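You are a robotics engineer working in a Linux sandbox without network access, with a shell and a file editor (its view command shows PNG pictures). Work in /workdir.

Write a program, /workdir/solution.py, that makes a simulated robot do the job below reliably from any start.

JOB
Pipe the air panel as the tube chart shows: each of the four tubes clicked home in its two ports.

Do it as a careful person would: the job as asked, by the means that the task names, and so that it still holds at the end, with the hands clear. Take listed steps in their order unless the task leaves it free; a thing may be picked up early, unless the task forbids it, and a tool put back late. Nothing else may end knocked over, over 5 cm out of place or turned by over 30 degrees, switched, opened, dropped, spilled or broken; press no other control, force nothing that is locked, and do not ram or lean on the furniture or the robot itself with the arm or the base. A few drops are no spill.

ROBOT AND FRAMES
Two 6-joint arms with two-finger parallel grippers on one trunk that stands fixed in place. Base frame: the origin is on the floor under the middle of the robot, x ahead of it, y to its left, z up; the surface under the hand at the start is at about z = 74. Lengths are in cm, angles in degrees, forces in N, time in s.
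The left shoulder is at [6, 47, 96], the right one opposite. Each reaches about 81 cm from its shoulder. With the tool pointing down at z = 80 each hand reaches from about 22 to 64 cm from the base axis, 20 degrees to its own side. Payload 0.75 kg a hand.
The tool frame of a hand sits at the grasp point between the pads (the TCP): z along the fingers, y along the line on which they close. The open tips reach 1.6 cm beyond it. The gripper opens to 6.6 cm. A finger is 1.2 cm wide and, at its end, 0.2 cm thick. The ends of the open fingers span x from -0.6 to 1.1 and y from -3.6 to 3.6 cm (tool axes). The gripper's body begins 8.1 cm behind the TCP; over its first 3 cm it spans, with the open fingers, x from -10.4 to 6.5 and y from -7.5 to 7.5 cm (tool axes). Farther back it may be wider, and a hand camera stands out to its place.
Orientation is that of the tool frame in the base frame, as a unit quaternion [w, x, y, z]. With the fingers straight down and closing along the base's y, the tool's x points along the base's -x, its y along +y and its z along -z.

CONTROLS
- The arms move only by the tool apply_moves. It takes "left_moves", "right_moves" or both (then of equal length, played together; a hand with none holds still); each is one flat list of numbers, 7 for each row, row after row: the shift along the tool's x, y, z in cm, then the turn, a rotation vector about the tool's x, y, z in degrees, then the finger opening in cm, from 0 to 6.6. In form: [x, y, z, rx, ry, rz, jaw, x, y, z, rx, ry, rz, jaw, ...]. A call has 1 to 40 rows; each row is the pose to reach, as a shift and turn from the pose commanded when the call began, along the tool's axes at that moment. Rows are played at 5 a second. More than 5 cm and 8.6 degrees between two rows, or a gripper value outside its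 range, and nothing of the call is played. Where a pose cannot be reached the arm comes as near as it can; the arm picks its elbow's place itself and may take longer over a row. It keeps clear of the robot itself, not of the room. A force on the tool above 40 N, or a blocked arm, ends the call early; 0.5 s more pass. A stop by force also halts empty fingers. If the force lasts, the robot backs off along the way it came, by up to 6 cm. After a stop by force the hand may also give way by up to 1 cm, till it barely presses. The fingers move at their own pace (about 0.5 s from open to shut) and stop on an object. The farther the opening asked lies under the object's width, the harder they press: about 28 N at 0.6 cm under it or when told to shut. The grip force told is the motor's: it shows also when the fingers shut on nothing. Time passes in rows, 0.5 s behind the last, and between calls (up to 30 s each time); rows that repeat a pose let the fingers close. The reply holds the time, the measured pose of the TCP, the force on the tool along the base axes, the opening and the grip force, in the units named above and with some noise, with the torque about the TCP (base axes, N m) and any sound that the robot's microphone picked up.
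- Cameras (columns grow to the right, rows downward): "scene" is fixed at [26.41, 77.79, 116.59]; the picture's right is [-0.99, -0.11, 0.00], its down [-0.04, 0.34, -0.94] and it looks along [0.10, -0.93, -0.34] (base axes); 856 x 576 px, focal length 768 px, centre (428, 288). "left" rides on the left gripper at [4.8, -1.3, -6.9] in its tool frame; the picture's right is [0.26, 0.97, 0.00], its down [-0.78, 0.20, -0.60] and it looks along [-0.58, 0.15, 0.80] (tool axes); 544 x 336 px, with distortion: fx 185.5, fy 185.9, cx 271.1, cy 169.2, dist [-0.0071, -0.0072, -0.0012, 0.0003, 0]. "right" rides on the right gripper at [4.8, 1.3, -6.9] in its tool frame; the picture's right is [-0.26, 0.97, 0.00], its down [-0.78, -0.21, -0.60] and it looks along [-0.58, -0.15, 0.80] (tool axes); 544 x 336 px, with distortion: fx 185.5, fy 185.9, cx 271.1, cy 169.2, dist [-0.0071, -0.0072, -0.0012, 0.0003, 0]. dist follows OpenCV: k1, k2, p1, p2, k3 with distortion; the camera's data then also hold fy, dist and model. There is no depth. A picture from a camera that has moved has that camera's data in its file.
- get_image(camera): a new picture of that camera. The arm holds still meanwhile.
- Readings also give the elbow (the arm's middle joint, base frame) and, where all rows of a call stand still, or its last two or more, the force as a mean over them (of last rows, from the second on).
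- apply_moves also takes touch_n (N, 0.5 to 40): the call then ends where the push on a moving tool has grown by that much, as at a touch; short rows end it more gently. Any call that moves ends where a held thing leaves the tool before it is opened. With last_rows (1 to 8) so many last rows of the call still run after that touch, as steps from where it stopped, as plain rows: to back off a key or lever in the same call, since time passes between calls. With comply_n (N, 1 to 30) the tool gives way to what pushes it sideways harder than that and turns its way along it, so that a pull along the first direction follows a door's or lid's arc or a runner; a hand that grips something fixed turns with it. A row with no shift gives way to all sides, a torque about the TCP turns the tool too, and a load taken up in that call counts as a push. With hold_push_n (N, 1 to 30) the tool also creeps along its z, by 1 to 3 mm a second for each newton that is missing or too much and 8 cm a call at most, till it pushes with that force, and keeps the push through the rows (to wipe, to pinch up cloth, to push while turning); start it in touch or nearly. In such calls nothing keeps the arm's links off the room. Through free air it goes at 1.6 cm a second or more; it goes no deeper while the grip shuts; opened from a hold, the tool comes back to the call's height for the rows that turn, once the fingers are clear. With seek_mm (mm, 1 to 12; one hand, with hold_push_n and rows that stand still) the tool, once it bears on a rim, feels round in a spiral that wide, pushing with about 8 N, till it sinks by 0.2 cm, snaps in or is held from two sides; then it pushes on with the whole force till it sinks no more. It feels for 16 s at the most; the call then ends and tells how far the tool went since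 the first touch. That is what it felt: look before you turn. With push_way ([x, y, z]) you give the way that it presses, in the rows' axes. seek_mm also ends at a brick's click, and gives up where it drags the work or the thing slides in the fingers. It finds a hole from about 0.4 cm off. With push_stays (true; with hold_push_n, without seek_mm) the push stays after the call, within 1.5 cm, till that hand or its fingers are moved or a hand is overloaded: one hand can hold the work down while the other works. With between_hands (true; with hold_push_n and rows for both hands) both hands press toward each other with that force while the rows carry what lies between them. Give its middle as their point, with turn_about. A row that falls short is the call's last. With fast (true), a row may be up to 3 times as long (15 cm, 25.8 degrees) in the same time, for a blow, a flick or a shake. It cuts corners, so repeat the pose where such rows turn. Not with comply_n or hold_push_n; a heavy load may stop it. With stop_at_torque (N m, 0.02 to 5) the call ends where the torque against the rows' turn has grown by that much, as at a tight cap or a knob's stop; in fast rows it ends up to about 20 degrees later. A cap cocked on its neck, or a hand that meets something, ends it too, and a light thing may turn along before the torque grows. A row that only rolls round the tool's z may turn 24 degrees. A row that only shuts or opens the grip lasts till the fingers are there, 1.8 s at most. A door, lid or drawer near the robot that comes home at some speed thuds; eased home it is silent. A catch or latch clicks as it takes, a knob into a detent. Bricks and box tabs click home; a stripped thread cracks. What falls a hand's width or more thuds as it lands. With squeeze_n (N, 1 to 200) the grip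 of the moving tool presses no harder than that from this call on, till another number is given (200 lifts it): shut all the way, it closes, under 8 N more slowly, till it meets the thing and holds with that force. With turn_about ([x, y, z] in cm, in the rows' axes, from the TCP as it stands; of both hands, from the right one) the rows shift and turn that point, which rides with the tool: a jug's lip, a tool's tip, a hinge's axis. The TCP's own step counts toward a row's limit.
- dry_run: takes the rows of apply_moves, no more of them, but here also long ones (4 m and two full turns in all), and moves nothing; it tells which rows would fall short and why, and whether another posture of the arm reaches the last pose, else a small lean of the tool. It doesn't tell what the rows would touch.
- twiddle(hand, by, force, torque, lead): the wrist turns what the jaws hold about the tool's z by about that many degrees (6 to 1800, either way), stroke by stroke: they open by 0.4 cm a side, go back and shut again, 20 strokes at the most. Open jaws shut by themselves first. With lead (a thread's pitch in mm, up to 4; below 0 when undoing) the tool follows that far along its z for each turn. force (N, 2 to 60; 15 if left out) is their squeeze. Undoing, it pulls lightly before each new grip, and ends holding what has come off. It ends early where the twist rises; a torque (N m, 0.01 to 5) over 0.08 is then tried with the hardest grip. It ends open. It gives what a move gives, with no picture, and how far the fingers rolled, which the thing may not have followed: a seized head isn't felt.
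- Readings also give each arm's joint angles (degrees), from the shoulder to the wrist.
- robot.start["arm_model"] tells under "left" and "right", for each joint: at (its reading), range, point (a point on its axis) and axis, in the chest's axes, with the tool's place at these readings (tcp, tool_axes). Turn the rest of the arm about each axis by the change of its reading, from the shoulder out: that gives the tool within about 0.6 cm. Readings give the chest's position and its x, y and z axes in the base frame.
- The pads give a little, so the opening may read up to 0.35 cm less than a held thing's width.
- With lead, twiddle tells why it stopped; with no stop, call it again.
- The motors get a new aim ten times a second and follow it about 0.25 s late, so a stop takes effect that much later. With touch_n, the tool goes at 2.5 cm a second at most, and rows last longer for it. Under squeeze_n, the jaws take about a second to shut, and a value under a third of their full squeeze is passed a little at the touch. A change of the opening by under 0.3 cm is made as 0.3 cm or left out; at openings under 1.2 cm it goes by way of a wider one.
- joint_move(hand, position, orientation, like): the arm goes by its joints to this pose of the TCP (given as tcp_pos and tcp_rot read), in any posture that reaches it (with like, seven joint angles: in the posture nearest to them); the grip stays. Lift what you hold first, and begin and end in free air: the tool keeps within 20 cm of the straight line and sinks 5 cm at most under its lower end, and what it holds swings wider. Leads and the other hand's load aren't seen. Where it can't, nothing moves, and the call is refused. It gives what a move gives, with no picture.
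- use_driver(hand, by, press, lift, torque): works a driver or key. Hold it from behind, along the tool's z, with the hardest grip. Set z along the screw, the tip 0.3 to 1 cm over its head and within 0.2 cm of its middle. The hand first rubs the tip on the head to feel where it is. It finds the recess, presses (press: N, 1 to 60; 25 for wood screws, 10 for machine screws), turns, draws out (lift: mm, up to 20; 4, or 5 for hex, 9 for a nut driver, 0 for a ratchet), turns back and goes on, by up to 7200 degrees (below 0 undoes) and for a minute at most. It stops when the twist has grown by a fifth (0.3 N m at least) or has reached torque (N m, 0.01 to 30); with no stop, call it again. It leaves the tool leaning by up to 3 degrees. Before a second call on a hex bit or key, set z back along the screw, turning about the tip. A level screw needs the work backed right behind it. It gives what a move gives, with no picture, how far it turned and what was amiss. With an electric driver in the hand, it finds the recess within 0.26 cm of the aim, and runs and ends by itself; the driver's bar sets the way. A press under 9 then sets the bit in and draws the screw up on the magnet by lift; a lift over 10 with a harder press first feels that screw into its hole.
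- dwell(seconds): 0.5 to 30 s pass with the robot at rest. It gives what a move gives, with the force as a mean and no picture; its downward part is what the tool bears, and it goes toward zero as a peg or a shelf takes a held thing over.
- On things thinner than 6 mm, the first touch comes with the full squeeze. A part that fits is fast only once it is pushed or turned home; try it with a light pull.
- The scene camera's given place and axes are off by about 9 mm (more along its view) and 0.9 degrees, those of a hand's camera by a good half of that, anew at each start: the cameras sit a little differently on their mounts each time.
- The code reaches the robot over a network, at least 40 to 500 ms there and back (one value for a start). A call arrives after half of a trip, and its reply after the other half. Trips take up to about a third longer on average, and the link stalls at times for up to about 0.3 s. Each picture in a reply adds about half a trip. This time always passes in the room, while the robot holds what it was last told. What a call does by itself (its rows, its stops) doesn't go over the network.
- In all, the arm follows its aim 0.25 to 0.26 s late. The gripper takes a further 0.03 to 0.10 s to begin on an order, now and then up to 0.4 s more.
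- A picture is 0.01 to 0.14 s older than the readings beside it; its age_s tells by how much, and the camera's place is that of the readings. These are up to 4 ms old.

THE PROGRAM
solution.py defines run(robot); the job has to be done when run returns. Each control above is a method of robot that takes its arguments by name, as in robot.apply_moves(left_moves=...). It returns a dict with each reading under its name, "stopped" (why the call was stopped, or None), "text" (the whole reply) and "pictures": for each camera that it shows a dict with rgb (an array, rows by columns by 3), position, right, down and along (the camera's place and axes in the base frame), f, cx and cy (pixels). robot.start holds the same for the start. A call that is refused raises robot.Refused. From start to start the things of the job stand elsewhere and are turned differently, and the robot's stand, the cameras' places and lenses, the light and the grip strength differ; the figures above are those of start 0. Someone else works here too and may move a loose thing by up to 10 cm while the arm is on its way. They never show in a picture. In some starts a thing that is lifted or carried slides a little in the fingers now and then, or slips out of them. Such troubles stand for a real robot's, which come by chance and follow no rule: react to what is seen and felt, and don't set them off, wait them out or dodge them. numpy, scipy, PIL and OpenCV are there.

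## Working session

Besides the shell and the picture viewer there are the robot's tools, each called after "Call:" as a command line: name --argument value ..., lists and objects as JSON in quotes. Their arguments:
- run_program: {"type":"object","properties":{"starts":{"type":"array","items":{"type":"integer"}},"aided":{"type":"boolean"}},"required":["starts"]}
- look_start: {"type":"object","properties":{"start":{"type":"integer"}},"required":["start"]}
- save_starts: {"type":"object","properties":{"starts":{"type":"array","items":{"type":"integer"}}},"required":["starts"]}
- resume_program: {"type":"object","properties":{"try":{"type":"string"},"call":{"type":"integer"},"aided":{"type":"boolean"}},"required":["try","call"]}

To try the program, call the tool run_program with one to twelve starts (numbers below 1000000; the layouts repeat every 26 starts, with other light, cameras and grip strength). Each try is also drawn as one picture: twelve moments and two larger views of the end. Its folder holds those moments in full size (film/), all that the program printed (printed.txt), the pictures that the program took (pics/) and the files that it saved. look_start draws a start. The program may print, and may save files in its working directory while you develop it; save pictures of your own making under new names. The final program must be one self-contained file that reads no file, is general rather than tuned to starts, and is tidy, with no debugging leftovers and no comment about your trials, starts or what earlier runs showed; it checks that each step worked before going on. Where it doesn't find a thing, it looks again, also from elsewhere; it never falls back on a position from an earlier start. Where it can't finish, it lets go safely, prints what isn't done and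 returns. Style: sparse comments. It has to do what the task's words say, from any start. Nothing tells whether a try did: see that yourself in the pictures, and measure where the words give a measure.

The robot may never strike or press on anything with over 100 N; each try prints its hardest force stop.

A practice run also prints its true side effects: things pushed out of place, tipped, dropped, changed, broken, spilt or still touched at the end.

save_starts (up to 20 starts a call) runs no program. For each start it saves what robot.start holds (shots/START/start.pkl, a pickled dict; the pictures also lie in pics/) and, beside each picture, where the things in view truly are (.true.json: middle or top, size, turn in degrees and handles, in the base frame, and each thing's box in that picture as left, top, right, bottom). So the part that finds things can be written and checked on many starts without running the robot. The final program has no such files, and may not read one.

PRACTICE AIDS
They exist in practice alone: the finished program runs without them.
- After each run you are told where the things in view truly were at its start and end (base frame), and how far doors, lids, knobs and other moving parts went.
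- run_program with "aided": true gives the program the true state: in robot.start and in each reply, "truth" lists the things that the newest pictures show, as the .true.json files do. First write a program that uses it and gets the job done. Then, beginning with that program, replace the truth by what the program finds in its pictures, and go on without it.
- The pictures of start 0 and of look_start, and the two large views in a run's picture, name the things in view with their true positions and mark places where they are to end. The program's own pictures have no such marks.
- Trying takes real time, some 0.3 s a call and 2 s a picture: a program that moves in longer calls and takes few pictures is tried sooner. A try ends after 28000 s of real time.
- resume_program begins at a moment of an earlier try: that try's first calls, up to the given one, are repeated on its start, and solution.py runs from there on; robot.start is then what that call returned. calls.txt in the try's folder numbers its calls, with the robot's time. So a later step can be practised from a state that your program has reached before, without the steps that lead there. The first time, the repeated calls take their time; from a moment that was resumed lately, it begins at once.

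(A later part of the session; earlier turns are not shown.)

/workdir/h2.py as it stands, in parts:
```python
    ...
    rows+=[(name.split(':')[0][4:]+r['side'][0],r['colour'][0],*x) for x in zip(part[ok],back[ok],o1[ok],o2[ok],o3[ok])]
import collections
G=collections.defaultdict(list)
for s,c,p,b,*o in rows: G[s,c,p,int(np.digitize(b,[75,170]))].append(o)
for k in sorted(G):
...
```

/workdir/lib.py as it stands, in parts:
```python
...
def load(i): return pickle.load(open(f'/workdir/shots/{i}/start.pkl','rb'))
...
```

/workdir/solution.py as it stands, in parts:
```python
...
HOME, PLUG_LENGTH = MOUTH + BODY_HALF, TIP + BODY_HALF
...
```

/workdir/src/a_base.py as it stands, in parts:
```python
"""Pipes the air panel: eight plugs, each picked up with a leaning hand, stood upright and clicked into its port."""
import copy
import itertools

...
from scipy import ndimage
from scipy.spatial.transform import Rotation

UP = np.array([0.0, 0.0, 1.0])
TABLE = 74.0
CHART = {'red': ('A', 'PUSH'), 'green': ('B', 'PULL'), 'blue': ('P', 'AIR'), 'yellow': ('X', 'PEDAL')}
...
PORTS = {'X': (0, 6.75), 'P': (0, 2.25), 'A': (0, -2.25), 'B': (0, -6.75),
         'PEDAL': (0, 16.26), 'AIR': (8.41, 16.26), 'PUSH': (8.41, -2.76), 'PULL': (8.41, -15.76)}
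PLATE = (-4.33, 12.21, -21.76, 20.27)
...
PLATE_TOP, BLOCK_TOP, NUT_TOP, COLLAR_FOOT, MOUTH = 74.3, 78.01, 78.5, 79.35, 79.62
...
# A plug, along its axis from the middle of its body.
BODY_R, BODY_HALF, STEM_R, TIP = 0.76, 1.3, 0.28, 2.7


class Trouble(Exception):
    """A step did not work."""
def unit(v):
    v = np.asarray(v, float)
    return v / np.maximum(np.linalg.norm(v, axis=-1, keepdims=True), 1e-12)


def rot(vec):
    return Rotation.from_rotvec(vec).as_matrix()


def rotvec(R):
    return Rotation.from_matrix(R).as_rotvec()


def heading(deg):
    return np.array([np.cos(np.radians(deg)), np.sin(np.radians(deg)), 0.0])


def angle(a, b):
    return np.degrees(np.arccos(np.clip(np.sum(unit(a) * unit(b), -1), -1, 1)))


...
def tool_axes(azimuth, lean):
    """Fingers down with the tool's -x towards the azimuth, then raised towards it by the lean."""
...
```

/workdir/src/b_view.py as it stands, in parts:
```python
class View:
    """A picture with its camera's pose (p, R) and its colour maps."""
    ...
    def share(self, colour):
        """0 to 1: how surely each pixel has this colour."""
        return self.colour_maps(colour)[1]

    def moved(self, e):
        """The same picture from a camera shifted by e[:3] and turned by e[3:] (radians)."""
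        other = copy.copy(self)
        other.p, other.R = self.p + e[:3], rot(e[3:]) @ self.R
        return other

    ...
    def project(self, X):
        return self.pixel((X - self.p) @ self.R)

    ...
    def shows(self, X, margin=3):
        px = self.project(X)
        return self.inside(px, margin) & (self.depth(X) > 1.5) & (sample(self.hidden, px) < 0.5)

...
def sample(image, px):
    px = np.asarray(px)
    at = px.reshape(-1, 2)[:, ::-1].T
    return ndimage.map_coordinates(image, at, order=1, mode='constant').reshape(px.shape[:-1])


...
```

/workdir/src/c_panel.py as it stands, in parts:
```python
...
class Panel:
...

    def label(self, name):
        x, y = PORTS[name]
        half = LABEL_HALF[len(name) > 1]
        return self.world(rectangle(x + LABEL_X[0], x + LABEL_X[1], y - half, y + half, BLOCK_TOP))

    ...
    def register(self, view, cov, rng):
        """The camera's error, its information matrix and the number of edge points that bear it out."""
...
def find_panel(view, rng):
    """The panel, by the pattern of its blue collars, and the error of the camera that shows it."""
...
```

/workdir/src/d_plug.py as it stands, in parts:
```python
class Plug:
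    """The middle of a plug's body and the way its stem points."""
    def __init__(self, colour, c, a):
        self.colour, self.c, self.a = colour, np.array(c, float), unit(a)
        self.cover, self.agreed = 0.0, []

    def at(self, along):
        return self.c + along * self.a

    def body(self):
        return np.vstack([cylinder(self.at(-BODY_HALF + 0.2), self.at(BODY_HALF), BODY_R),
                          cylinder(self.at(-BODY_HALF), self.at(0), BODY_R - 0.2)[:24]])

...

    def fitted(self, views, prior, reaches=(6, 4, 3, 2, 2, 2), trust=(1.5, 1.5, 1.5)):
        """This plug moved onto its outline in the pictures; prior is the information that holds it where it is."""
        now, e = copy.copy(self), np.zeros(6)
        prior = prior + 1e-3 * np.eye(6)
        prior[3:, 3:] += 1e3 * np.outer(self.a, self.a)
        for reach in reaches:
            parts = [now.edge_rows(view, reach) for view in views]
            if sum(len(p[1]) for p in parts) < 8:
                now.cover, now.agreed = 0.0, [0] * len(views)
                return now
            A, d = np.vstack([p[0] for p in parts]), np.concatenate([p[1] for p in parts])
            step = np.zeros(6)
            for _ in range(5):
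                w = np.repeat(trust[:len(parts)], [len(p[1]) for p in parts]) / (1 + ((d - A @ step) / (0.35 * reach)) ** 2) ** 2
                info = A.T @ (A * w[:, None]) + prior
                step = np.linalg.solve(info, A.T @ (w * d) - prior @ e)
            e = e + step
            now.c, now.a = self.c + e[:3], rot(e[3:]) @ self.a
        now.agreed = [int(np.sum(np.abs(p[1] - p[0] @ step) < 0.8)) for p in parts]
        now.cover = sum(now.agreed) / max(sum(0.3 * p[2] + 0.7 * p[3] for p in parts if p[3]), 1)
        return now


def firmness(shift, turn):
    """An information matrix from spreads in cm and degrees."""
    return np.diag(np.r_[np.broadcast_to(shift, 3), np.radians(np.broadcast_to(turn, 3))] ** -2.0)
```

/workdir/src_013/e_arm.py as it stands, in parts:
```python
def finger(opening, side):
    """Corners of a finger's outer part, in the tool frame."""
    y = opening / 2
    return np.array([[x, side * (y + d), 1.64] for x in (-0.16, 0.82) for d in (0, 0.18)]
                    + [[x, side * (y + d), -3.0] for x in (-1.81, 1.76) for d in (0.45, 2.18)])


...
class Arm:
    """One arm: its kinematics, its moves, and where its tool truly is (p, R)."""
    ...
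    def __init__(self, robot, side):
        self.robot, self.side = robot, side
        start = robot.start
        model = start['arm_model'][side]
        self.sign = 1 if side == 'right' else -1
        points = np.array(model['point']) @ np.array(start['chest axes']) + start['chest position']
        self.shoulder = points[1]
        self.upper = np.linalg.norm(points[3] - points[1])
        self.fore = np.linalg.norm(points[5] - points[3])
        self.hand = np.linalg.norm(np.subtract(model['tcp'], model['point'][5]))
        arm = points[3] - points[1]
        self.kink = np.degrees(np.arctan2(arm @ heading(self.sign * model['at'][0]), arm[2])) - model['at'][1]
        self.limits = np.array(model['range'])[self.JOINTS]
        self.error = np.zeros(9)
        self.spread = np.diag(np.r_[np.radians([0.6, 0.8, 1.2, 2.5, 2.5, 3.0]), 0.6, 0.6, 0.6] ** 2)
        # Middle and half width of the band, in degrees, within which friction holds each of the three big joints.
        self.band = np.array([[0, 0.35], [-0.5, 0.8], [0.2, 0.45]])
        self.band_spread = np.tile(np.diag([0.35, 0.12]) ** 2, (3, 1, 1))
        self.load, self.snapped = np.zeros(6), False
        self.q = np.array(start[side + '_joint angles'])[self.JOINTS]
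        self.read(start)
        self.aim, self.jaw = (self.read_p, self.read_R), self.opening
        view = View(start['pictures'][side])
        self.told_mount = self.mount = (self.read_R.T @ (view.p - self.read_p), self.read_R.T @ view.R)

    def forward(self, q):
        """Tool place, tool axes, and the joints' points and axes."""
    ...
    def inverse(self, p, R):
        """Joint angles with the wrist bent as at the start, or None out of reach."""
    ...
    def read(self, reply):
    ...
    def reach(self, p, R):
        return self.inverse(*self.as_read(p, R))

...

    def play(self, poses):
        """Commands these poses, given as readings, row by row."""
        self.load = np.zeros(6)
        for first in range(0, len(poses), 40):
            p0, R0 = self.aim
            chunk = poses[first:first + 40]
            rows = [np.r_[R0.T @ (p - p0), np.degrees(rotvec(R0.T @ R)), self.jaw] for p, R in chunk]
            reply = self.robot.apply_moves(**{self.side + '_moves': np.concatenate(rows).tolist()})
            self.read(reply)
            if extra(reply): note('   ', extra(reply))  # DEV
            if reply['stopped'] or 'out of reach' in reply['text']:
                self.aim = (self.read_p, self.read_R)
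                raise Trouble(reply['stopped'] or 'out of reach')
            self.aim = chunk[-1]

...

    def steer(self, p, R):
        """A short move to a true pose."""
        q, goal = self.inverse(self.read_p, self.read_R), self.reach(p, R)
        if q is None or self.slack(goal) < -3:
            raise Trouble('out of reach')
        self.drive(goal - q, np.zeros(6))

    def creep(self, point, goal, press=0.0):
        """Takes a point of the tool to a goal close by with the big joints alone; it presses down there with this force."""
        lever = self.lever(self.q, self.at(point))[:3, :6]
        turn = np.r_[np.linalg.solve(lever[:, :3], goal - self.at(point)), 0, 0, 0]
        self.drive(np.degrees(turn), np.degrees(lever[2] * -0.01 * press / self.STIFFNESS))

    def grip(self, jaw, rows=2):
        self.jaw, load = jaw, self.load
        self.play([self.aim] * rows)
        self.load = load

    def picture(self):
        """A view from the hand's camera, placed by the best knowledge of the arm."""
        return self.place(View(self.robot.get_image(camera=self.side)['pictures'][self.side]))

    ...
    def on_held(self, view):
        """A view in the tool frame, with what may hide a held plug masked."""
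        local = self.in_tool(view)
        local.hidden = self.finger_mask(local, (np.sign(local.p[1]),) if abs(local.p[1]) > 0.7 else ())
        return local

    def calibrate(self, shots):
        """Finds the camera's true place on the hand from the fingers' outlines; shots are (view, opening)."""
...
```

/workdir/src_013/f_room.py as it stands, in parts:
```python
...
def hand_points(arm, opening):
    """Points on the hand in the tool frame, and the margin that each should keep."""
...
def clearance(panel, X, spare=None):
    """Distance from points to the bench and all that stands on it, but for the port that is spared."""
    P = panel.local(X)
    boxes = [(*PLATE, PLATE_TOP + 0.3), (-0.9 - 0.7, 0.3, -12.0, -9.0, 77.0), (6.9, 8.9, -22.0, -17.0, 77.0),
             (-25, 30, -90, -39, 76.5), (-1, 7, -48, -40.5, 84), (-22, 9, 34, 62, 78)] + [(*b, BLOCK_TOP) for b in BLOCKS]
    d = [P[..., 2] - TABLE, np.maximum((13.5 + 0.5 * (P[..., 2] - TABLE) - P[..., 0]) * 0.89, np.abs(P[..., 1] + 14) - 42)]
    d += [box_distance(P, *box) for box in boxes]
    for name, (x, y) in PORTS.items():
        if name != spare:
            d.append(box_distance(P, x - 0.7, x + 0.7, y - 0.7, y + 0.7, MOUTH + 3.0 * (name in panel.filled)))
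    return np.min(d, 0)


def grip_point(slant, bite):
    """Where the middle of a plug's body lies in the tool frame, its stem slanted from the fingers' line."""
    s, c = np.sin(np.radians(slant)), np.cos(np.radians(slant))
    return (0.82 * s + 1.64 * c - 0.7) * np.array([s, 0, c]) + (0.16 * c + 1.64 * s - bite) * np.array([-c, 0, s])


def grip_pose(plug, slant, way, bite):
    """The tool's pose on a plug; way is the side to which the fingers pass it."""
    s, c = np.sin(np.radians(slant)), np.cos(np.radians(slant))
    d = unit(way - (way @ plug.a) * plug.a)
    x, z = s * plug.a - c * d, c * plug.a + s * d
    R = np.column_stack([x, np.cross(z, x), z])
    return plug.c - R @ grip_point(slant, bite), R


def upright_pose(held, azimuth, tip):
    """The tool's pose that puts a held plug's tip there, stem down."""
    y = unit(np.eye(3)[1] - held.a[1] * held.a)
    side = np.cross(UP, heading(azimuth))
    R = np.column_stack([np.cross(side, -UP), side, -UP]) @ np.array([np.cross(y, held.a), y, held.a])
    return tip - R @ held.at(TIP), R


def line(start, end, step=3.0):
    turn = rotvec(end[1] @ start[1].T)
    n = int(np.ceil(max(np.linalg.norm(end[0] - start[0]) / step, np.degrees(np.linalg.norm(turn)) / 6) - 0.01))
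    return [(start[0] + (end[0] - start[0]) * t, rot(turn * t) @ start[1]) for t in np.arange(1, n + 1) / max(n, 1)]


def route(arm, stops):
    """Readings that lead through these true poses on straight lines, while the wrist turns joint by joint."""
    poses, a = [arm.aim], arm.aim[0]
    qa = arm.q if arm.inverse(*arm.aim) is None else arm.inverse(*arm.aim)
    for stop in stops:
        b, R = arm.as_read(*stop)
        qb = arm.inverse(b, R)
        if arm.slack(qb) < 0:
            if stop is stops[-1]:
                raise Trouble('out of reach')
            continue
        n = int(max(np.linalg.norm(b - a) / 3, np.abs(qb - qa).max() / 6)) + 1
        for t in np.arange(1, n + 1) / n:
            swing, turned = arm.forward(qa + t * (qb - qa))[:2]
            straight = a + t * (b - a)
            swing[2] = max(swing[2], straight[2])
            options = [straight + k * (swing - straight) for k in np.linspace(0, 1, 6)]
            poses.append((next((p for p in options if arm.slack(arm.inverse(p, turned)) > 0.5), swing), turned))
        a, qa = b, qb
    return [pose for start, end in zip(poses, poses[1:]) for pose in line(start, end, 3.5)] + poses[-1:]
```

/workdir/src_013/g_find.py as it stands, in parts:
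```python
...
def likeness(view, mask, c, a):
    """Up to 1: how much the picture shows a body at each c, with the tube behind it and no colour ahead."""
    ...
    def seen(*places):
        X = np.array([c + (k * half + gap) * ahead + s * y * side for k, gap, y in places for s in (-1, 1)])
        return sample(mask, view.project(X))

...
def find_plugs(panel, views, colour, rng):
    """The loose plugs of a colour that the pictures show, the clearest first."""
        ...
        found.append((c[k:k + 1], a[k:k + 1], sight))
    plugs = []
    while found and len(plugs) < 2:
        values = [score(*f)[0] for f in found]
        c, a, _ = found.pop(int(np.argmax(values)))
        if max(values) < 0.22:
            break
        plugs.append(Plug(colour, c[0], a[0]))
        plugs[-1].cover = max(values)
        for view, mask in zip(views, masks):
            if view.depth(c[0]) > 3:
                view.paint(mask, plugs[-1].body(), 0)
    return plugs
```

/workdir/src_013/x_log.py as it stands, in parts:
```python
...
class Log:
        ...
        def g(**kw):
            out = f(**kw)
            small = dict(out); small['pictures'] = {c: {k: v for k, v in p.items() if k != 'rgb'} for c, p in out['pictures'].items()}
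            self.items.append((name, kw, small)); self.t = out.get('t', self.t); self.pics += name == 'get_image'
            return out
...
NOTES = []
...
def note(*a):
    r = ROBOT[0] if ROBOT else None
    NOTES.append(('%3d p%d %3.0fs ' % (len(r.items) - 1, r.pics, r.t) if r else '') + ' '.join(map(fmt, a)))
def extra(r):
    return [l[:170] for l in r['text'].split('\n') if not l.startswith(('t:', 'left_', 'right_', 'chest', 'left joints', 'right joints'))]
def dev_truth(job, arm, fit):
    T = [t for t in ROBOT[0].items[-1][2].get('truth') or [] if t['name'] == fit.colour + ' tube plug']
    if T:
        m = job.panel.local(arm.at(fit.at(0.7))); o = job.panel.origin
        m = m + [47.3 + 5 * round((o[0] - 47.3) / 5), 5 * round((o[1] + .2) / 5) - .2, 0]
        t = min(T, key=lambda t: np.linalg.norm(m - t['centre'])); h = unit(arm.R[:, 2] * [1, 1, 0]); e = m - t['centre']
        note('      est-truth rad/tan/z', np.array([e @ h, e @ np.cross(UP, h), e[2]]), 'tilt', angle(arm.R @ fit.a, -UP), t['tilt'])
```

```bash
cd /workdir && grep -h "heard" runs/013_*/notes.txt | cut -c14-60 | sort | uniq -c; python3 - <<'E'
import re
def sub(f,a,b,n=1):
    s=open(f).read(); assert a in s,(f,a); open(f,'w').write(s.replace(a,b,n))
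def between(f,a,b,new):
    s=open(f).read(); i=s.index(a); j=s.index(b,i) if b else len(s); open(f,'w').write(s[:i]+new+s[j:])
sub('src/a_base.py','import copy\n','import collections\nimport copy\n')
sub('src/a_base.py','from scipy.spatial.transform','from scipy.spatial import cKDTree\nfrom scipy.spatial.transform')
sub('src/a_base.py',"BODY_R, BODY_HALF, STEM_R, TIP = 0.76, 1.3, 0.28, 2.7\n","BODY_R, BODY_HALF, STEM_R, TIP = 0.76, 1.3, 0.28, 2.7\nHOME, TUBE_LENGTH = MOUTH + BODY_HALF, 29.0\n")
sub('src/d_plug.py',"self.cover, self.agreed = 0.0, []","self.cover, self.agreed, self.spread = 0.0, [], 1.0")
sub('src/d_plug.py',"trust=(1.5, 1.5, 1.5)):","trust=1.5):")
sub('src/d_plug.py',"np.repeat(trust[:len(parts)], [len(p[1]) for p in parts]) /","np.repeat(np.broadcast_to(trust, len(parts)), [len(p[1]) for p in parts])\n                w = w /")
sub('src/d_plug.py',"    def body(self):","""    def slant(self):
        \"\"\"For a plug in the tool frame: the angle from the fingers' line to its stem.\"\"\"
        return np.degrees(np.arctan2(self.a[0], self.a[2]))

    def body(self):""")

between('src/e_arm.py','    def play(self, poses):','    def steer(self, p, R):','''    def rows(self, poses):
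        p0, R0 = self.aim
        rows = [np.r_[R0.T @ (p - p0), np.degrees(rotvec(R0.T @ R)), self.jaw] for p, R in poses]
        return {self.side + '_moves': np.concatenate(rows).tolist()}

    def can(self, poses):
        """Whether the robot finds these poses in reach and clear of itself."""
        try:
            return 'fall short' not in self.robot.dry_run(**self.rows(poses[::-1][::len(poses) // 40 + 1][::-1]))['text']
        except self.robot.Refused:
            return True

    def play(self, poses):
        """Commands these poses, given as readings, row by row."""
        self.load = np.zeros(6)
        for first in range(0, len(poses), 40):
            chunk = poses[first:first + 40]
            try:
                reply = self.robot.apply_moves(**self.rows(chunk))
            except self.robot.Refused as refusal:
                raise Trouble(str(refusal))
            self.read(reply)
            if extra(reply): note('   ', extra(reply))  # DEV
            self.aim = chunk[-1]
            if reply['stopped'] or 'out of reach' in reply['text']:
                self.aim, self.aim_known = (self.read_p, self.read_R), False
                raise Trouble(reply['stopped'] or 'out of reach')

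    def restate_aim(self):
        """After a move that fell short, tells the robot anew which pose it is to hold."""
        p, R = self.aim
        try:
            reply = self.robot.joint_move(hand=self.side, position=p.tolist(), like=np.insert(self.q, 2, 0).tolist(),
                                          orientation=np.roll(Rotation.from_matrix(R).as_quat(), 1).tolist())
        except self.robot.Refused as refusal:
            note('restate refused', refusal)
            return
        self.read(reply)
        note('restate', extra(reply), self.read_p - p)
        self.aim_known = not reply['stopped']

    def drive(self, turn, load):
        """Turns the joints by these angles, making up for their friction, and then commands the load beyond."""
        q, now = self.inverse(self.read_p, self.read_R), self.inverse(*self.aim)
        if q is None or now is None:
            raise Trouble('out of reach')
        side = np.clip(np.where(np.abs(turn) > 0.06, turn, turn + load)[:3] / 0.06, -1, 1)
        edge = np.r_[q[:3] + self.band[:, 0] + side * self.band[:, 1], (now - self.load)[3:]]
        if self.slack(edge + turn + load) < -4:
            raise Trouble('out of reach')
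        start = edge + self.load * load.any()
        n = 4 + int(max(np.abs(turn).max() / 2, np.abs(edge - now).max()))
        path = [now + t * (start - now) for t in (0.6, 0.9)]
        path += list(path[-1] + (1 - np.linspace(1, 0, n + 1)[1:, None] ** 2) * (start + turn - path[-1]))
        path += [path[-1] + t * (edge + load - start) for t in ((0.5, 0.85, 1, 1) if load.any() else (0,))]
        self.play([self.forward(joints)[:2] for joints in path])
        self.load = load
        reached = self.inverse(self.read_p, self.read_R)
        for j in np.flatnonzero((np.abs(side) == 1) & (reached is not None and not load.any())):
            h, spread = np.array([1, side[j]]), self.band_spread[j]
            gain = spread @ h / (h @ spread @ h + 0.1 ** 2)
            self.band[j] += gain * np.clip(path[-1][j] - reached[j] - h @ self.band[j], -0.8, 0.8)
            self.band_spread[j] = spread - np.outer(gain, h @ spread)

''')
sub('src/e_arm.py',"self.load, self.snapped = np.zeros(6), False","self.load, self.snapped, self.held, self.aim_known = np.zeros(6), False, None, True")
sub('src/e_arm.py',"    def picture(self):","""    def release(self, jaw):
        self.held = None
        self.grip(jaw)

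    def picture(self):""")

sub('src/f_room.py',"(*PLATE, PLATE_TOP + 0.3), (-0.9 - 0.7, 0.3,","(*PLATE, PLATE_TOP), (-1.6, 0.3,")
between('src/f_room.py','def grip_pose(','def upright_pose(','''def grip_pose(plug, slant, side, bite):
    """The tool's pose on a plug; the fingers' tips pass its axis by the bite, towards this side."""
    s, c = np.sin(np.radians(slant)), np.cos(np.radians(slant))
    d = unit(side - (side @ plug.a) * plug.a)
    x, z = s * plug.a - c * d, c * plug.a + s * d
    R = np.column_stack([x, np.cross(z, x), z])
    return plug.c - R @ grip_point(slant, bite), R


def approach(slant):
    """The way, in the tool frame, on which the hand comes to a plug: across it and along the camera's sight."""
    return unit([-np.cos(np.radians(slant)) - 0.58, 0, np.sin(np.radians(slant)) + 0.8])


''')
sub('src/f_room.py',"""            if stop is stops[-1]:
                raise Trouble('out of reach')""","""            if stop is stops[-1]:
                return []""")
sub('src/f_room.py','while the wrist turns joint by joint."""','while the wrist turns joint by joint; none out of reach."""')
sub('src/f_room.py',"        n = int(max(np.linalg.norm(b - a) / 3, np.abs(qb - qa).max() / 6)) + 1\n","        n = int(max(np.linalg.norm(b - a) / 3, np.abs(qb - qa).max() / 6) + 0.9)\n")
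sub('src/f_room.py',"def line(start","""def arch(first, second):
    \"\"\"Points on the bow that a tube makes between its plugs, and in the opening under it.\"\"\"
    t = np.linspace(0, 1, 21)[:, None]
    a, b = first.at(-BODY_HALF), second.at(-BODY_HALF)
    for h in range(2, 24):
        bow = (1 - t) ** 2 * (a + 2 * t * a - 3 * t * h * first.a) + t ** 2 * (3 * b - 2 * t * b - 3 * (1 - t) * h * second.a)
        if np.linalg.norm(np.diff(bow, axis=0), axis=1).sum() > TUBE_LENGTH - 0.5:
            break
    return np.vstack([bow + k * (a + t * (b - a) - bow) for k in np.linspace(0, 1, 7)])


def line(start""")
sub('src/c_panel.py',"    def label(self, name):","""    def seated(self, name, colour):
        return Plug(colour, self.port(name, HOME), -UP)

    def ports(self, colour, filled):
        return [name for name in CHART[colour] if (name in self.filled) == filled]

    def label(self, name):""")
sub('src/g_find.py',"        plugs[-1].cover = max(values)\n","        plugs[-1].cover = max(values)\n")
sub('src/g_find.py',"    return plugs\n",'''    return [settled(panel, plug) for plug in plugs]


def settled(panel, plug):
    """A plug that is nearly level and nearly down lies flat."""
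    rest = plug.c[2] - clearance(panel, plug.c) + BODY_R
    if rest < PLATE_TOP + BODY_R + 0.01 and abs(plug.a[2]) + (plug.c[2] - rest) / 1.2 < 0.28:
        plug.c[2], plug.a = max(rest, TABLE + BODY_R), unit(plug.a * [1, 1, 0])
    return plug


def find_again(plug, view, rng, spread):
    """The plug as one close picture shows it, or None. Such a picture tells little of its pitch, which is kept."""
    ray, mask = unit(plug.c - view.p), view.share(plug.colour)
    normal = UP if plug.a[2] == 0 else ray
    c, a = plug.c, plug.a
    for scale, count in ((spread, 3000), (0.25, 300)):
        shifts = scale * rng.normal(size=(count, 3))
        cs = c + shifts - 0.8 * np.outer(shifts @ normal, normal)
        axes = rot(np.outer(rng.normal(size=count), normal) * min(0.4 * scale, 0.25)) @ a
        values = likeness(view, mask, cs, axes) - 0.05 * np.linalg.norm(cs - plug.c, axis=1) - 0.003 * angle(axes, plug.a)
        c, a = cs[values.argmax()], axes[values.argmax()]
    prior, pitch = firmness(1.0, 15), unit(np.cross(a, normal))
    prior[:3, :3] += np.outer(normal, normal) / 0.35 ** 2
    prior[3:, 3:] += np.outer(pitch, pitch) / np.radians(1.0) ** 2
    fit = Plug(plug.colour, c - (c - plug.c) @ normal * normal, a).fitted([view], prior, (6, 4, 3, 2, 2))
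    if plug.a[2] == 0:
        fit.a = unit(fit.a * [1, 1, 0])
    return fit if fit.cover > 0.35 else None
''')
E
cat > src/h_plan.py <<'E'
SLANTS, ROLLS = (52, 60, 68, 76), (0, -15, 15, -30, 30, -50, 50, -75, 75, -105, 105, -140, 140)
BITE, GAPE, TAIL = 0.75, 2.6, 19.5
Plan = collections.namedtuple('Plan', 'cost arm plug slant side port')


def in_grip(colour, slant):
    return Plug(colour, grip_point(slant, BITE), [np.sin(np.radians(slant)), 0, np.cos(np.radians(slant))])


class Planner:
    """Weighs the ways to take a plug and to stand it in a port; the lower the cost, the safer the way."""

    def __init__(self, panel, arms, eye):
        self.panel, self.arms, self.eye = panel, arms, eye
        self.shapes = {arm: hand_points(arm, GAPE) for arm in arms}
        self.failures, self.used = [], []
        self.update([], {})

    def update(self, views, loose):
        """Takes in a survey: its pictures, and the loose plugs of each colour."""
        self.views, self.places, self.bows = views, {}, {}
        for colour in CHART:
            ends = [self.panel.seated(name, colour) for name in self.panel.ports(colour, True)]
            if ends:
                self.bows[colour] = arch(*(ends + loose.get(colour, []) + ends)[:2])

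    def tubes(self, colour=None, free=None, own=None):
        """The standing tubes. That of this colour counts only away from the plug that is to be free, or as given."""
        bows = [bow for c, bow in self.bows.items() if c != colour]
        own = self.bows.get(colour) if own is None else own
        if free is not None and own is not None:
            bows.append(own[np.linalg.norm((own - free.c) * [1, 1, 0.3], axis=1) > 5])
        return cKDTree(np.vstack([np.zeros((1, 3))] + bows))

    def hazards(self, arm, poses, tubes, spare=None):
        """For each pose: the hand's least gap beyond its margins, and the cost of all that it comes too near."""
        points, margin = self.shapes[arm]
        X = np.array([p + points @ R.T for p, R in poses])
        tips = points[:, 2] > 0.5
        gap = (clearance(self.panel, X + 0.5 * tips[:, None] * UP, spare) - np.where(tips, 0.1, margin)).min(1)
        tangle = np.maximum(2.2 - tubes.query(X, distance_upper_bound=3)[0], 0).sum(1)
        stand = np.maximum(np.minimum(19 - X[..., 0], 89 - X[..., 2]), 0).max(1)
        return gap, 4 * np.maximum(0.3 - gap, 0) + 0.1 * tangle + 1.5 * stand

    def pose_cost(self, arm, p, R, back, tubes, spare=None):
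        slack = arm.slack(arm.reach(p - 0.5 * UP, R))
        slack = min(slack, arm.slack(arm.reach(p + back, R))) if slack > 3 else slack
        if slack <= 3:
            return np.inf
        gap, cost = self.hazards(arm, [(p, R)], tubes, spare)
        return np.inf if gap[0] < -0.2 else 8 / slack + cost[0]

    def allows(self, arm, p, R, spare=None):
        """Whether a pose near a planned one will still do."""
        return arm.slack(arm.reach(p, R)) > 0.5 and self.hazards(arm, [(p + 0.4 * UP, R)], self.tubes(), spare)[0][0] > -0.7

    def path_cost(self, arm, poses, tubes):
        gap, cost = self.hazards(arm, poses, tubes)
        cost += 0.03 + 10 * np.maximum(-0.5 - gap, 0)
        if arm.held:
            X = np.array([[p + R @ arm.held.at(t) for t in (-BODY_HALF, TIP)] for p, R in poses])
            cost += 3 * np.maximum(1.2 - np.minimum(clearance(self.panel, X), tubes.query(X)[0]), 0).max(1)
            for name in self.panel.ports(arm.held.colour, True):
                cost += 2 * np.maximum(np.linalg.norm(X[:, 0] - self.panel.port(name, HOME + 3), axis=1) - 22, 0)
        return cost.sum()

    def bite(self, plug, slant, side):
        """How far the fingers' tips can pass the plug's axis."""
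        p, R = grip_pose(plug, slant, side, BITE)
        tips = np.vstack([finger(GAPE - 0.5, s)[:4] for s in (-1, 1)])
        return BITE + min(clearance(self.panel, p + tips @ R.T).min() - 0.05, 0)

    def grips(self, arm, plug, slants, rolls, tubes):
        """(cost, slant, side) for each way in which the arm can take the plug."""
        down = unit(plug.a[2] * plug.a - UP + [1e-3, 0, 0])
        for roll, slant in itertools.product(rolls, slants):
            side = rot(plug.a * np.radians(roll)) @ down
            bite = self.bite(plug, slant, side)
            if bite > 0.38:
                p, R = grip_pose(plug, slant, side, bite)
                cost = self.pose_cost(arm, p, R, -6 * R @ approach(slant), tubes)
                if cost < np.inf:
                    yield cost + 5 * (BITE - bite) + abs(roll) / 50 + (slant - SLANTS[0]) / 20, slant, side

    def place(self, arm, held, port):
        """The cost of the best azimuth at which to stand a held plug in a port, and that azimuth."""
        mouth, here, best = self.panel.port(port), self.panel.seated(port, held.colour), (np.inf, None)
        bows = [arch(self.panel.seated(name, held.colour), here) for name in self.panel.ports(held.colour, True)]
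        tubes = self.tubes(held.colour, here, *bows[:1]) if bows else self.tubes(held.colour)
        for azimuth in range(-110, 111, 5):
            p, R = upright_pose(held, azimuth, mouth - UP)
            cost = self.pose_cost(arm, p, R, 6 * UP - 4 * heading(azimuth), tubes, port)
            if cost < best[0]:
                cost += np.clip((angle(heading(azimuth), (self.eye - mouth) * [1, 1, 0]) - 85) / 10, 0, 2.5)
                cost += 0.1 * max(32 - arm.reach(p, R)[4], 0) + (abs(azimuth) / 90) ** 2
                best = min(best, (cost, azimuth), key=lambda way: way[0])
        return best

    def place_cost(self, arm, colour, slant, port):
        if (arm, slant, port) not in self.places:
            self.places[arm, slant, port] = self.place(arm, in_grip(colour, slant), port)[0]
        return self.places[arm, slant, port]

    def prospect(self, plug, port):
        """What it would cost to take a plug from this place to the port."""
        tubes = self.tubes(plug.colour)
        return min([10] + [cost + self.place_cost(arm, plug.colour, slant, port) for arm in self.arms
                           for cost, slant, _ in self.grips(arm, plug, SLANTS[:3], (0, -30, 30), tubes)])

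    def crowding(self, plug):
        """The cost of other tubes that lie on the plug or where the fingers go."""
        side = unit(np.cross(UP, plug.a))
        X = np.array([plug.at(t) + y * side + z * UP for t in (-0.6, 0, 0.6, 1.2) for y, z in
                      ((-1.6, -0.4), (-1.1, -0.4), (0, 0.8), (1.1, -0.4), (1.6, -0.4))])
        others = [np.max([sample(view.share(c), view.project(X)) for c in CHART if c != plug.colour], 0)[view.shows(X)]
                  for view in self.views]
        return 15 * min((seen.mean() for seen in others if len(seen) > 15), default=0)

    def setbacks(self, arm, plug, slant, side):
        return sum(1 + (past.arm is arm) * (1.5 + (past.slant == slant) + (past.side @ side > 0.98)) for past in self.failures
                   if past.plug.colour == plug.colour and np.linalg.norm(past.plug.c - plug.c) < 3)

    def tail_cost(self, tail, first, second):
        """What the second plug will cost once the tube stands in the first port: it comes to lean on its stem."""
        foot = self.panel.port(first, TABLE + 1.5)
        way = unit((tail.c - foot) * [1, 1, 0] - [3, 0, 0])
        return np.mean([self.prospect(Plug(tail.colour, foot + TAIL * rot(UP * turn / 4) @ way, rot(UP * turn) @ way - 0.5 * UP), second)
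                        for turn in (-0.6, 0, 0.6)])

    def direct(self, plugs):
        """The ways to seat one of these plugs, which are of one tube."""
        plans = []
        for plug in plugs:
            ports, tubes = self.panel.ports(plug.colour, False), self.tubes(plug.colour, plug)
            grips = [(arm, *grip) for arm in self.arms for grip in self.grips(arm, plug, SLANTS, ROLLS, tubes)]
            for port in ports if grips else ():
                base = self.crowding(plug) + 2 * max(0.8 - plug.cover, 0)
                for other in set(ports) - {port}:
                    base += 1.5 * (PORTS[port][0] > 0) + min([7] + [self.tail_cost(t, port, other) for t in plugs if t is not plug])
                    base -= min([8] + [self.place_cost(arm, plug.colour, SLANTS[0], other) for arm in self.arms])
                plans += [Plan(base + cost + self.place_cost(arm, plug.colour, slant, port) + self.setbacks(arm, plug, slant, side),
                               arm, plug, slant, side, port) for arm, cost, slant, side in grips]
        return [plan for plan in plans if plan.cost < np.inf]

    def rest(self, arm, held, start):
        """The cost of the best place on the table at which to lay a held plug, and the tool's pose for it."""
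        colour, key, best = held.colour, ('rests', held.colour), (np.inf, None, None)
        free = self.panel.ports(colour, False)
        if key not in self.places:
            centre = self.panel.port((self.panel.ports(colour, True) + free)[0], TABLE + BODY_R)
            targets = [(Plug(colour, centre + TAIL * heading(bearing), heading(bearing + turn)), abs(turn) / 25)
                       for bearing in range(110, 251, 10) for turn in (-25, 0, 25)]
            self.places[key] = [(cost + self.crowding(t) + min(self.prospect(t, port) for port in free), t)
                                for t, cost in targets if clearance(self.panel, t.c + 4 * UP) > 3.6]
        tubes = self.tubes(colour)
        for cost, target in self.places[key]:
            R = grip_pose(target, held.slant(), -UP, BITE)[1]
            p = target.c + 0.4 * UP - R @ held.c
            cost += self.pose_cost(arm, p, R, 6 * UP, tubes) + np.linalg.norm(p - start) / 30
            cost += sum(2 for c in self.used if np.linalg.norm(c - p) < 4)
            best = min(best, (cost, p, R), key=lambda way: way[0])
        return best

    def relays(self, plugs):
        """The ways to lay one of these plugs where it is easier to take."""
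        plans = []
        for arm, plug, slant in itertools.product(self.arms, plugs, (52, 65, 78, 90, 105)):
            grips = list(self.grips(arm, plug, [slant], ROLLS, self.tubes(plug.colour, plug)))
            base = self.crowding(plug) + self.rest(arm, in_grip(plug.colour, slant), plug.c)[0] if grips else 0
            plans += [Plan(base + cost + self.setbacks(arm, plug, slant, side) + 2, arm, plug, slant, side, None) for cost, _, side in grips]
        return [plan for plan in plans if plan.cost < np.inf]


def next_spot(misses, azimuth, spread):
    """Where, beside the port's reckoned middle, the hole most likely is after these tries met its rim."""
    u, v = (g.ravel() for g in np.meshgrid(np.linspace(-0.7, 0.7, 29), np.linspace(-0.4, 0.4, 17)))
    spots = np.outer(u, heading(azimuth)) + np.outer(v, heading(azimuth + 90))

    def catch(X):
        return 0.9 * np.exp(-(np.linalg.norm((spots[:, None] - X)[..., :2], axis=-1) / 0.16) ** 3)

    chance = (1 + (u / spread) ** 2 / 4 + (v / 0.08) ** 2 / 4) ** -3 * np.prod(1 - catch(np.reshape(misses, (-1, 3))), 1)
    return spots[np.argmax(chance @ catch(spots))]


E
cat > src/i_job.py <<'E'
FINGER_HEEL = np.array([0.82, 0, 1.64])
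SURVEYS = [(30, 16, 102, 0, 0), (34, 24, 100, 35, 0), (30, 17, 100, 0, 20), (26, 22, 98, -20, 0)]


class Job:
    def __init__(self, robot):
        self.robot, self.rng = robot, np.random.default_rng(0)
        self.arms = [Arm(robot, side) for side in ('left', 'right')]
        self.panel, self.clicked, self.presses = None, set(), collections.Counter()

    def locate(self):
        """Finds the panel, and the errors of all three cameras."""
        scene = View(self.robot.start['pictures']['scene'])
        views = [View(self.robot.start['pictures'][arm.side]) for arm in self.arms]
        for arm, view in zip(self.arms, views):
            arm.calibrate([(view, arm.opening)])
        for _ in range(4):
            self.panel, self.scene_error = find_panel(scene, self.rng)
            if self.panel:
                break
            for arm in self.arms:
                arm.play(route(arm, [self.aside(arm)]))
            scene, views = View(self.robot.get_image(camera='scene')['pictures']['scene']), None
        else:
            raise Trouble('the panel was not found')
        self.planner = Planner(self.panel, self.arms, scene.p)
        shifts = []
        for variant in range(len(SURVEYS)):
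            if variant or not views:
                self.overlook(variant)
                views = [arm.picture() for arm in self.arms]
            for arm, view in zip(self.arms, views):
                probe = copy.copy(arm)
                probe.spread = arm.spread + np.diag([0] * 6 + [2, 2, 0])
                if probe.register(probe.place(view), self.panel, self.rng) >= 30:
                    shifts.append((probe.p - arm.p) * [1, 1, 0])
            if shifts:
                self.panel.origin -= np.mean(shifts, 0)
                self.scene_error[:3] -= np.mean(shifts, 0)
                break
        for arm, view in zip(self.arms, views):
            good = arm.register(arm.place(view), self.panel, self.rng)
            note('init', arm.side, good, arm.p - arm.read_p)
        note('panel', self.panel.origin, np.degrees(self.panel.R[1, 0]), self.scene_error)
        return [scene.moved(self.scene_error), *views]

    def scene(self):
        return View(self.robot.get_image(camera='scene')['pictures']['scene']).moved(self.scene_error)

    def look(self, arm):
        view = arm.picture()
        p = arm.p  # DEV
        good = arm.register(view, self.panel, self.rng)
        note('  look', arm.side, good, arm.p - p)
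        return view

    def travel(self, arm, arrivals, heights, tubes):
        """Goes by the safest of several paths: up, away from the panel, across, and through one of these lists of stops."""
        paths, shifts = [], [np.zeros(3)]
        if arm.p[2] < 95:
            shifts += [np.array([min(self.panel.origin[0] - 17 - arm.p[0], -3), 0, 0]), -9 * unit(arm.R[:, 2] * [1, 1, 0])]
        for height, shift, stops in itertools.product(heights, shifts, arrivals):
            low, high = (arm.p + UP * max(z - arm.p[2], 0) for z in (85.5, height))
            over = stops[0][0] + UP * max(height - stops[0][0][2], 0)
            poses = route(arm, [(low, arm.R), (low + shift, arm.R), (high + shift, arm.R), (over, stops[0][1]), *stops])
            if poses:
                paths.append((self.planner.path_cost(arm, poses, tubes), poses))
        paths.sort(key=lambda path: path[0])
        if not paths:
            raise Trouble('out of reach')
        note('  path', np.array([path[0] for path in paths[:6]]), len(paths[0][1]))
        arm.play(next((poses for cost, poses in paths if cost < paths[0][0] + 10 and arm.can(poses)), paths[0][1]))

    def aside(self, arm):
        return np.array([26.0, -36 * arm.sign, 112]), tool_axes(20 * arm.sign, 0)

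    def overlook(self, variant):
        """Takes both hands up over the bench, open."""
        x, y, z, azimuth, lean = SURVEYS[variant % len(SURVEYS)]
        for arm in sorted(self.arms, key=lambda a: a.p[2]):
            pose = np.array([x, 0.5 * self.panel.origin[1] - y * arm.sign, z]), tool_axes(azimuth * arm.sign, lean)
            for _ in range(3):
                try:
                    self.travel(arm, [[pose]], (94, 99), self.planner.tubes())
                    if arm.jaw < 6.6:
                        arm.grip(6.6, 1)
                    break
                except Trouble as trouble:
                    note('!!!! trouble overlook', trouble)
                    self.withdraw(arm)
            if not arm.aim_known:
                arm.restate_aim()

    def survey(self, variant):
        self.overlook(variant)
        return [self.scene()] + [self.look(arm) for arm in self.arms]

    def inspect(self, views):
        """Checks that the plugs still stand in their ports."""
        for port, colour in list(self.panel.filled.items()):
            plug = self.panel.seated(port, colour)
            X = np.array([plug.at(t) for t in np.linspace(-0.9, 0.7, 6)])
            shares = [{c: sample(view.share(c), view.project(X)).mean() for c in CHART} for view in views if view.shows(X).all()]
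            fit = plug.fitted(views, firmness([0.15, 0.15, 0.5], 4), (4, 3, 2, 2))
            note('  seat', port, np.array([s[colour] for s in shares]), np.array([sum(s.values()) for s in shares]), fit.c - plug.c, fit.agreed)
            if any(sum(s.values()) < 0.3 for s in shares) and not any(s[colour] > 0.7 for s in shares):
                note('!!!! trouble gone', port)
                del self.panel.filled[port]
                self.clicked -= set(CHART[colour])

    def choose(self, views):
        """The best next way with a loose plug; a begun tube goes first, and then the one whose port lies behind the others."""
        missing = {colour: len(self.panel.ports(colour, False)) for colour in CHART}
        loose = {colour: find_plugs(self.panel, views, colour, self.rng)[:n] for colour, n in missing.items() if n}
        for colour, plugs in loose.items(): note('found', colour, *[(p.c, p.a, round(p.cover, 2)) for p in plugs])  # DEV
        self.planner.update(views, loose)
        delays = {colour: 0 if missing[colour] == 1 else 20 * (1 in missing.values()) + 15 * (colour != 'red' and 'red' in loose)
                  + 3 * (colour == 'yellow' and 'blue' in loose) for colour in loose}
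        plans = []
        for colour in sorted(loose, key=delays.get):
            if all(plan.cost > delays[colour] + 1 for plan in plans):
                found = self.planner.direct(loose[colour])
                if all(plan.cost > 8 for plan in found):
                    found += self.planner.relays(loose[colour])
                plans += [plan._replace(cost=plan.cost + delays[colour]) for plan in found]
        for plan in sorted(plans, key=lambda plan: plan.cost)[:30]:
            p, R = grip_pose(plan.plug, plan.slant, plan.side, BITE)
            if plan.arm.can(route(plan.arm, [(p + [-0.7, 0, 6], R), (p - [0.7, 0, 0], R)]) or [plan.arm.aim]):
                return plan
        return None

    def pick(self, arm, plug, slant, side):
        """Takes a plug by its body and lifts it."""
        bite, way = self.planner.bite(plug, slant, side), approach(slant)
        p, R = grip_pose(plug, slant, side, bite)
        arm.jaw = 4.0
        self.travel(arm, [[(p - 5.5 * R @ way, R)]], (93, 99), self.planner.tubes(plug.colour, plug))
        level = plug.c[2]
        for spread in (1.3, 0.6, 0.6, 0.6, 0.6):
            plug = find_again(plug, self.look(arm), self.rng, spread)
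            if plug is None:
                raise Trouble('the plug is not where it was')
            p, R = grip_pose(plug, slant, side, bite)
            off = R.T @ (p - arm.p) - 2.2 * way
            note('  plug', plug.c, plug.a, plug.cover, 'off', off, np.degrees(rotvec(R @ arm.R.T)))
            if np.linalg.norm(off) < 0.8 and np.linalg.norm(rotvec(R @ arm.R.T)) < 0.1:
                break
            if not self.planner.allows(arm, p + max(level - plug.c[2], 0) * UP, R):
                raise Trouble('the plug cannot be taken this way')
            arm.jaw = GAPE
            arm.steer(p - 2.2 * R @ way, R)
        else:
            raise Trouble('the hand did not settle at the plug')
        point, way = grip_point(slant, bite), R @ way
        if abs(off[1]) > 0.2:
            arm.creep(point, plug.c - 1.9 * way)
        arm.steer(p - 0.5 * way, R)
        note('  down', arm.at(point) - plug.c)
        if bite < BITE:
            arm.creep(point, plug.c + 0.05 * UP, 2.0)
        else:
            arm.creep(point, plug.c)
        note('  down', arm.at(point) - plug.c, arm.force)
        arm.grip(0)
        note('  grip', arm.opening)
        if not 1.1 < arm.opening < 1.6:
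            raise Trouble('the fingers missed the plug')
        arm.held = Plug(plug.colour, arm.R.T @ (plug.c - arm.p) * [1, 0, 1], arm.R.T @ plug.a * [1, 0, 1])
        arm.steer(arm.p - way + 2 * UP, arm.R)
        self.check_hold(arm, [self.look(arm)])
        arm.held.spread = 1.0

    def check_hold(self, arm, views):
        """Brings the knowledge of how the plug lies in the hand up to date."""
        if arm.opening < 1.0:
            arm.held = None
            raise Trouble('the plug left the fingers')
        held, views = arm.held, [arm.on_held(view) for view in views]
        prior, reaches = firmness([0.5, 0.05, 0.5], [2, 10, 2]), (9, 6, 4, 3, 2, 2)
        fit = held.fitted(views[:1], prior, reaches)
        if fit.cover < 0.55:
            slid = [Plug(held.colour, held.at(along), rot([0, turn, 0]) @ held.a).fitted(views[:1], prior, reaches)
                    for along in (-1, 0, 1) for turn in (-0.45, 0, 0.45)]
            fit = max([fit] + slid, key=lambda f: f.cover + 0.15 * (f is fit))
        note('  held', fit.c, fit.slant(), fit.cover, arm.opening)
        if fit.cover < 0.22:
            raise Trouble('the plug is not well held')
        fit.spread, sight = 0.22, unit(fit.c - views[0].p)
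        if len(views) > 1:
            both = [Plug(fit.colour, fit.c + d * sight, fit.a).fitted(views, prior, (5, 4, 3, 2, 2, 2), (0.15, 1.5)) for d in (0, -0.4, 0.4)]
            both = max(both, key=lambda f: f.agreed[1])
            note('  both', both.c, both.slant(), both.cover, both.agreed)
            if both.agreed[1] >= 14:
                fit, fit.spread = both, 0.09
        change = fit.at(TIP) - held.at(TIP)
        if fit.spread < 0.1 and held.spread < 0.1 and np.linalg.norm(change) < 0.2:
            fit.c, fit.a = 0.4 * fit.c + 0.6 * held.c, unit(0.4 * fit.a + 0.6 * held.a)
        if fit.spread < 0.1 or held.spread > 0.3 or np.linalg.norm(change) > 0.6 or np.linalg.norm(np.cross(change, sight)) > 0.25:
            arm.held = fit
        dev_truth(self, arm, arm.held)  # DEV

    def lay(self, arm):
        """Lays the held plug on the table."""
        cost, p, R = self.planner.rest(arm, arm.held, arm.p)
        note('lay', cost, p)
        if p is None:
            raise Trouble('there is no place to lay the plug')
        self.planner.used.append(p)
        self.travel(arm, [[(p + 2.5 * UP, R)]], (85, 90), self.planner.tubes(arm.held.colour))
        self.look(arm)
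        arm.steer(p + 0.2 * UP, R)
        arm.release(GAPE)
        self.withdraw(arm)

    def insert(self, arm, port):
        """Feels the held plug's stem into the port, as far as it goes without force."""
        cost, azimuth = self.planner.place(arm, arm.held, port)
        note('insert', port, azimuth, cost)
        if azimuth is None:
            raise Trouble('the port cannot be reached with this grip')
        mouth, misses, turns = self.panel.port(port), [], 0
        p, R = upright_pose(arm.held, azimuth, mouth + 2.5 * UP)
        gates = [[(p - back * heading(azimuth) + rise * UP, R), (p + 1.5 * UP, R), (p, R)] for back, rise in ((7, 2.5), (13, 3.5))]
        self.travel(arm, gates, (85, 91), self.planner.tubes(arm.held.colour))
        for _ in range(22):
            self.check_hold(arm, [self.look(arm), self.scene()])
            held, tip = arm.held, arm.held.at(TIP)
            slide = held.c - grip_point(held.slant(), BITE)
            along, bite = slide @ held.a, BITE + slide @ np.cross(np.eye(3)[1], held.a)
            tilt = angle(arm.R @ held.a, -UP)
            note('  tip', arm.at(tip) - mouth, 'tilt', tilt, 'along', along, 'bite', bite)
            if not (36 < held.slant() < 84 and -0.7 < along < 0.9 and bite > 0.3 - held.spread):
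                raise Trouble('the plug has slid in the fingers')
            if not self.planner.allows(arm, *upright_pose(held, azimuth, mouth - UP), port):
                raise Trouble('the port cannot be reached with this grip')
            if arm.at(tip)[2] > MOUTH + 1.9 or tilt > 4 + turns:
                arm.steer(*upright_pose(held, azimuth, mouth + 1.1 * UP))
                turns += 0.7
                continue
            landed = self.peck(arm, tip, mouth + next_spot(misses, azimuth, held.spread))
            if MOUTH - 1.35 < arm.at(tip)[2] < MOUTH - 0.55:
                self.check_hold(arm, [self.look(arm), self.scene()])
                tip = arm.held.at(TIP)
                note('  in', arm.at(tip) - mouth, angle(arm.R @ arm.held.a, -UP))
                if arm.at(tip)[2] < MOUTH - 0.55 and np.linalg.norm((arm.at(tip) - mouth)[:2]) < 0.45 + arm.held.spread:
                    return
            if arm.at(tip)[2] > MOUTH - 0.25:
                misses.append(landed - mouth)
            arm.creep(tip, np.r_[arm.at(tip)[:2], MOUTH + 0.6])
        raise Trouble('the stem did not go in')

    def peck(self, arm, tip, spot):
        """Lowers the stem's tip on a spot, and on into the hole if it is there. Tells where it came down."""
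        for near in (0.06, 0.06, 0.07, 0.09, 0.12):
            off = arm.at(tip) - spot
            if np.linalg.norm(off[:2]) < near and 0.05 < off[2] < 0.5:
                break
            arm.creep(tip, spot + (0.3 + 0.3 * min(np.linalg.norm(off[:2]), 1)) * UP)
            note('    at', arm.at(tip) - spot)
        arm.creep(tip, spot - 0.05 * UP, 2.5)
        landed = arm.at(tip)
        note('   peck', landed - spot, arm.force)
        if landed[2] > MOUTH - 0.15:
            arm.creep(tip, landed, 5.0)
            note('    more', arm.at(tip) - spot, arm.force)
        for force in (2, 3, 4, 5, 7):
            depth = MOUTH - arm.at(tip)[2]
            if not 0.2 < depth < 0.88:
                break
            arm.creep(tip, np.r_[(landed[:2] + arm.at(tip)[:2]) / 2, MOUTH - min(depth + 0.3, 1.0)], force)
            note('    in', arm.at(tip) - spot, arm.force)
        return landed

    def standing(self, arm, port, colour):
        """The plug in the port as the hand's camera shows it between the open fingers, or None."""
        view, home = self.look(arm), self.panel.seated(port, colour)
        fits = [Plug(colour, home.at(-rise), -UP).fitted([view], firmness([0.2, 0.2, 0.6], 6)) for rise in (0, 0.6)]
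        fit = max(fits, key=lambda f: f.cover)
        note('  stands', fit.c - home.c, fit.a, fit.cover)
        return fit if fit.cover > 0.3 and np.linalg.norm((fit.at(TIP) - home.c)[:2]) < 0.6 else None

    def click(self, arm, port, colour):
        """Shuts the fingers loosely round the tube and presses on the plug's shoulder till it snaps home."""
        self.presses[port] += 1
        goal = self.panel.port(port, HOME + BODY_HALF + 0.4) + 0.08 * unit(arm.R[:, 2] * [1, 1, 0])
        for attempt in range(4):
            arm.steer(goal + 0.9 * UP - arm.R @ FINGER_HEEL, arm.R)
            plug = self.standing(arm, port, colour)
            if plug is None:
                raise Trouble('the plug does not stand in the port')
            self.panel.filled[port] = colour
            if attempt and plug.c[2] < HOME + 0.15:
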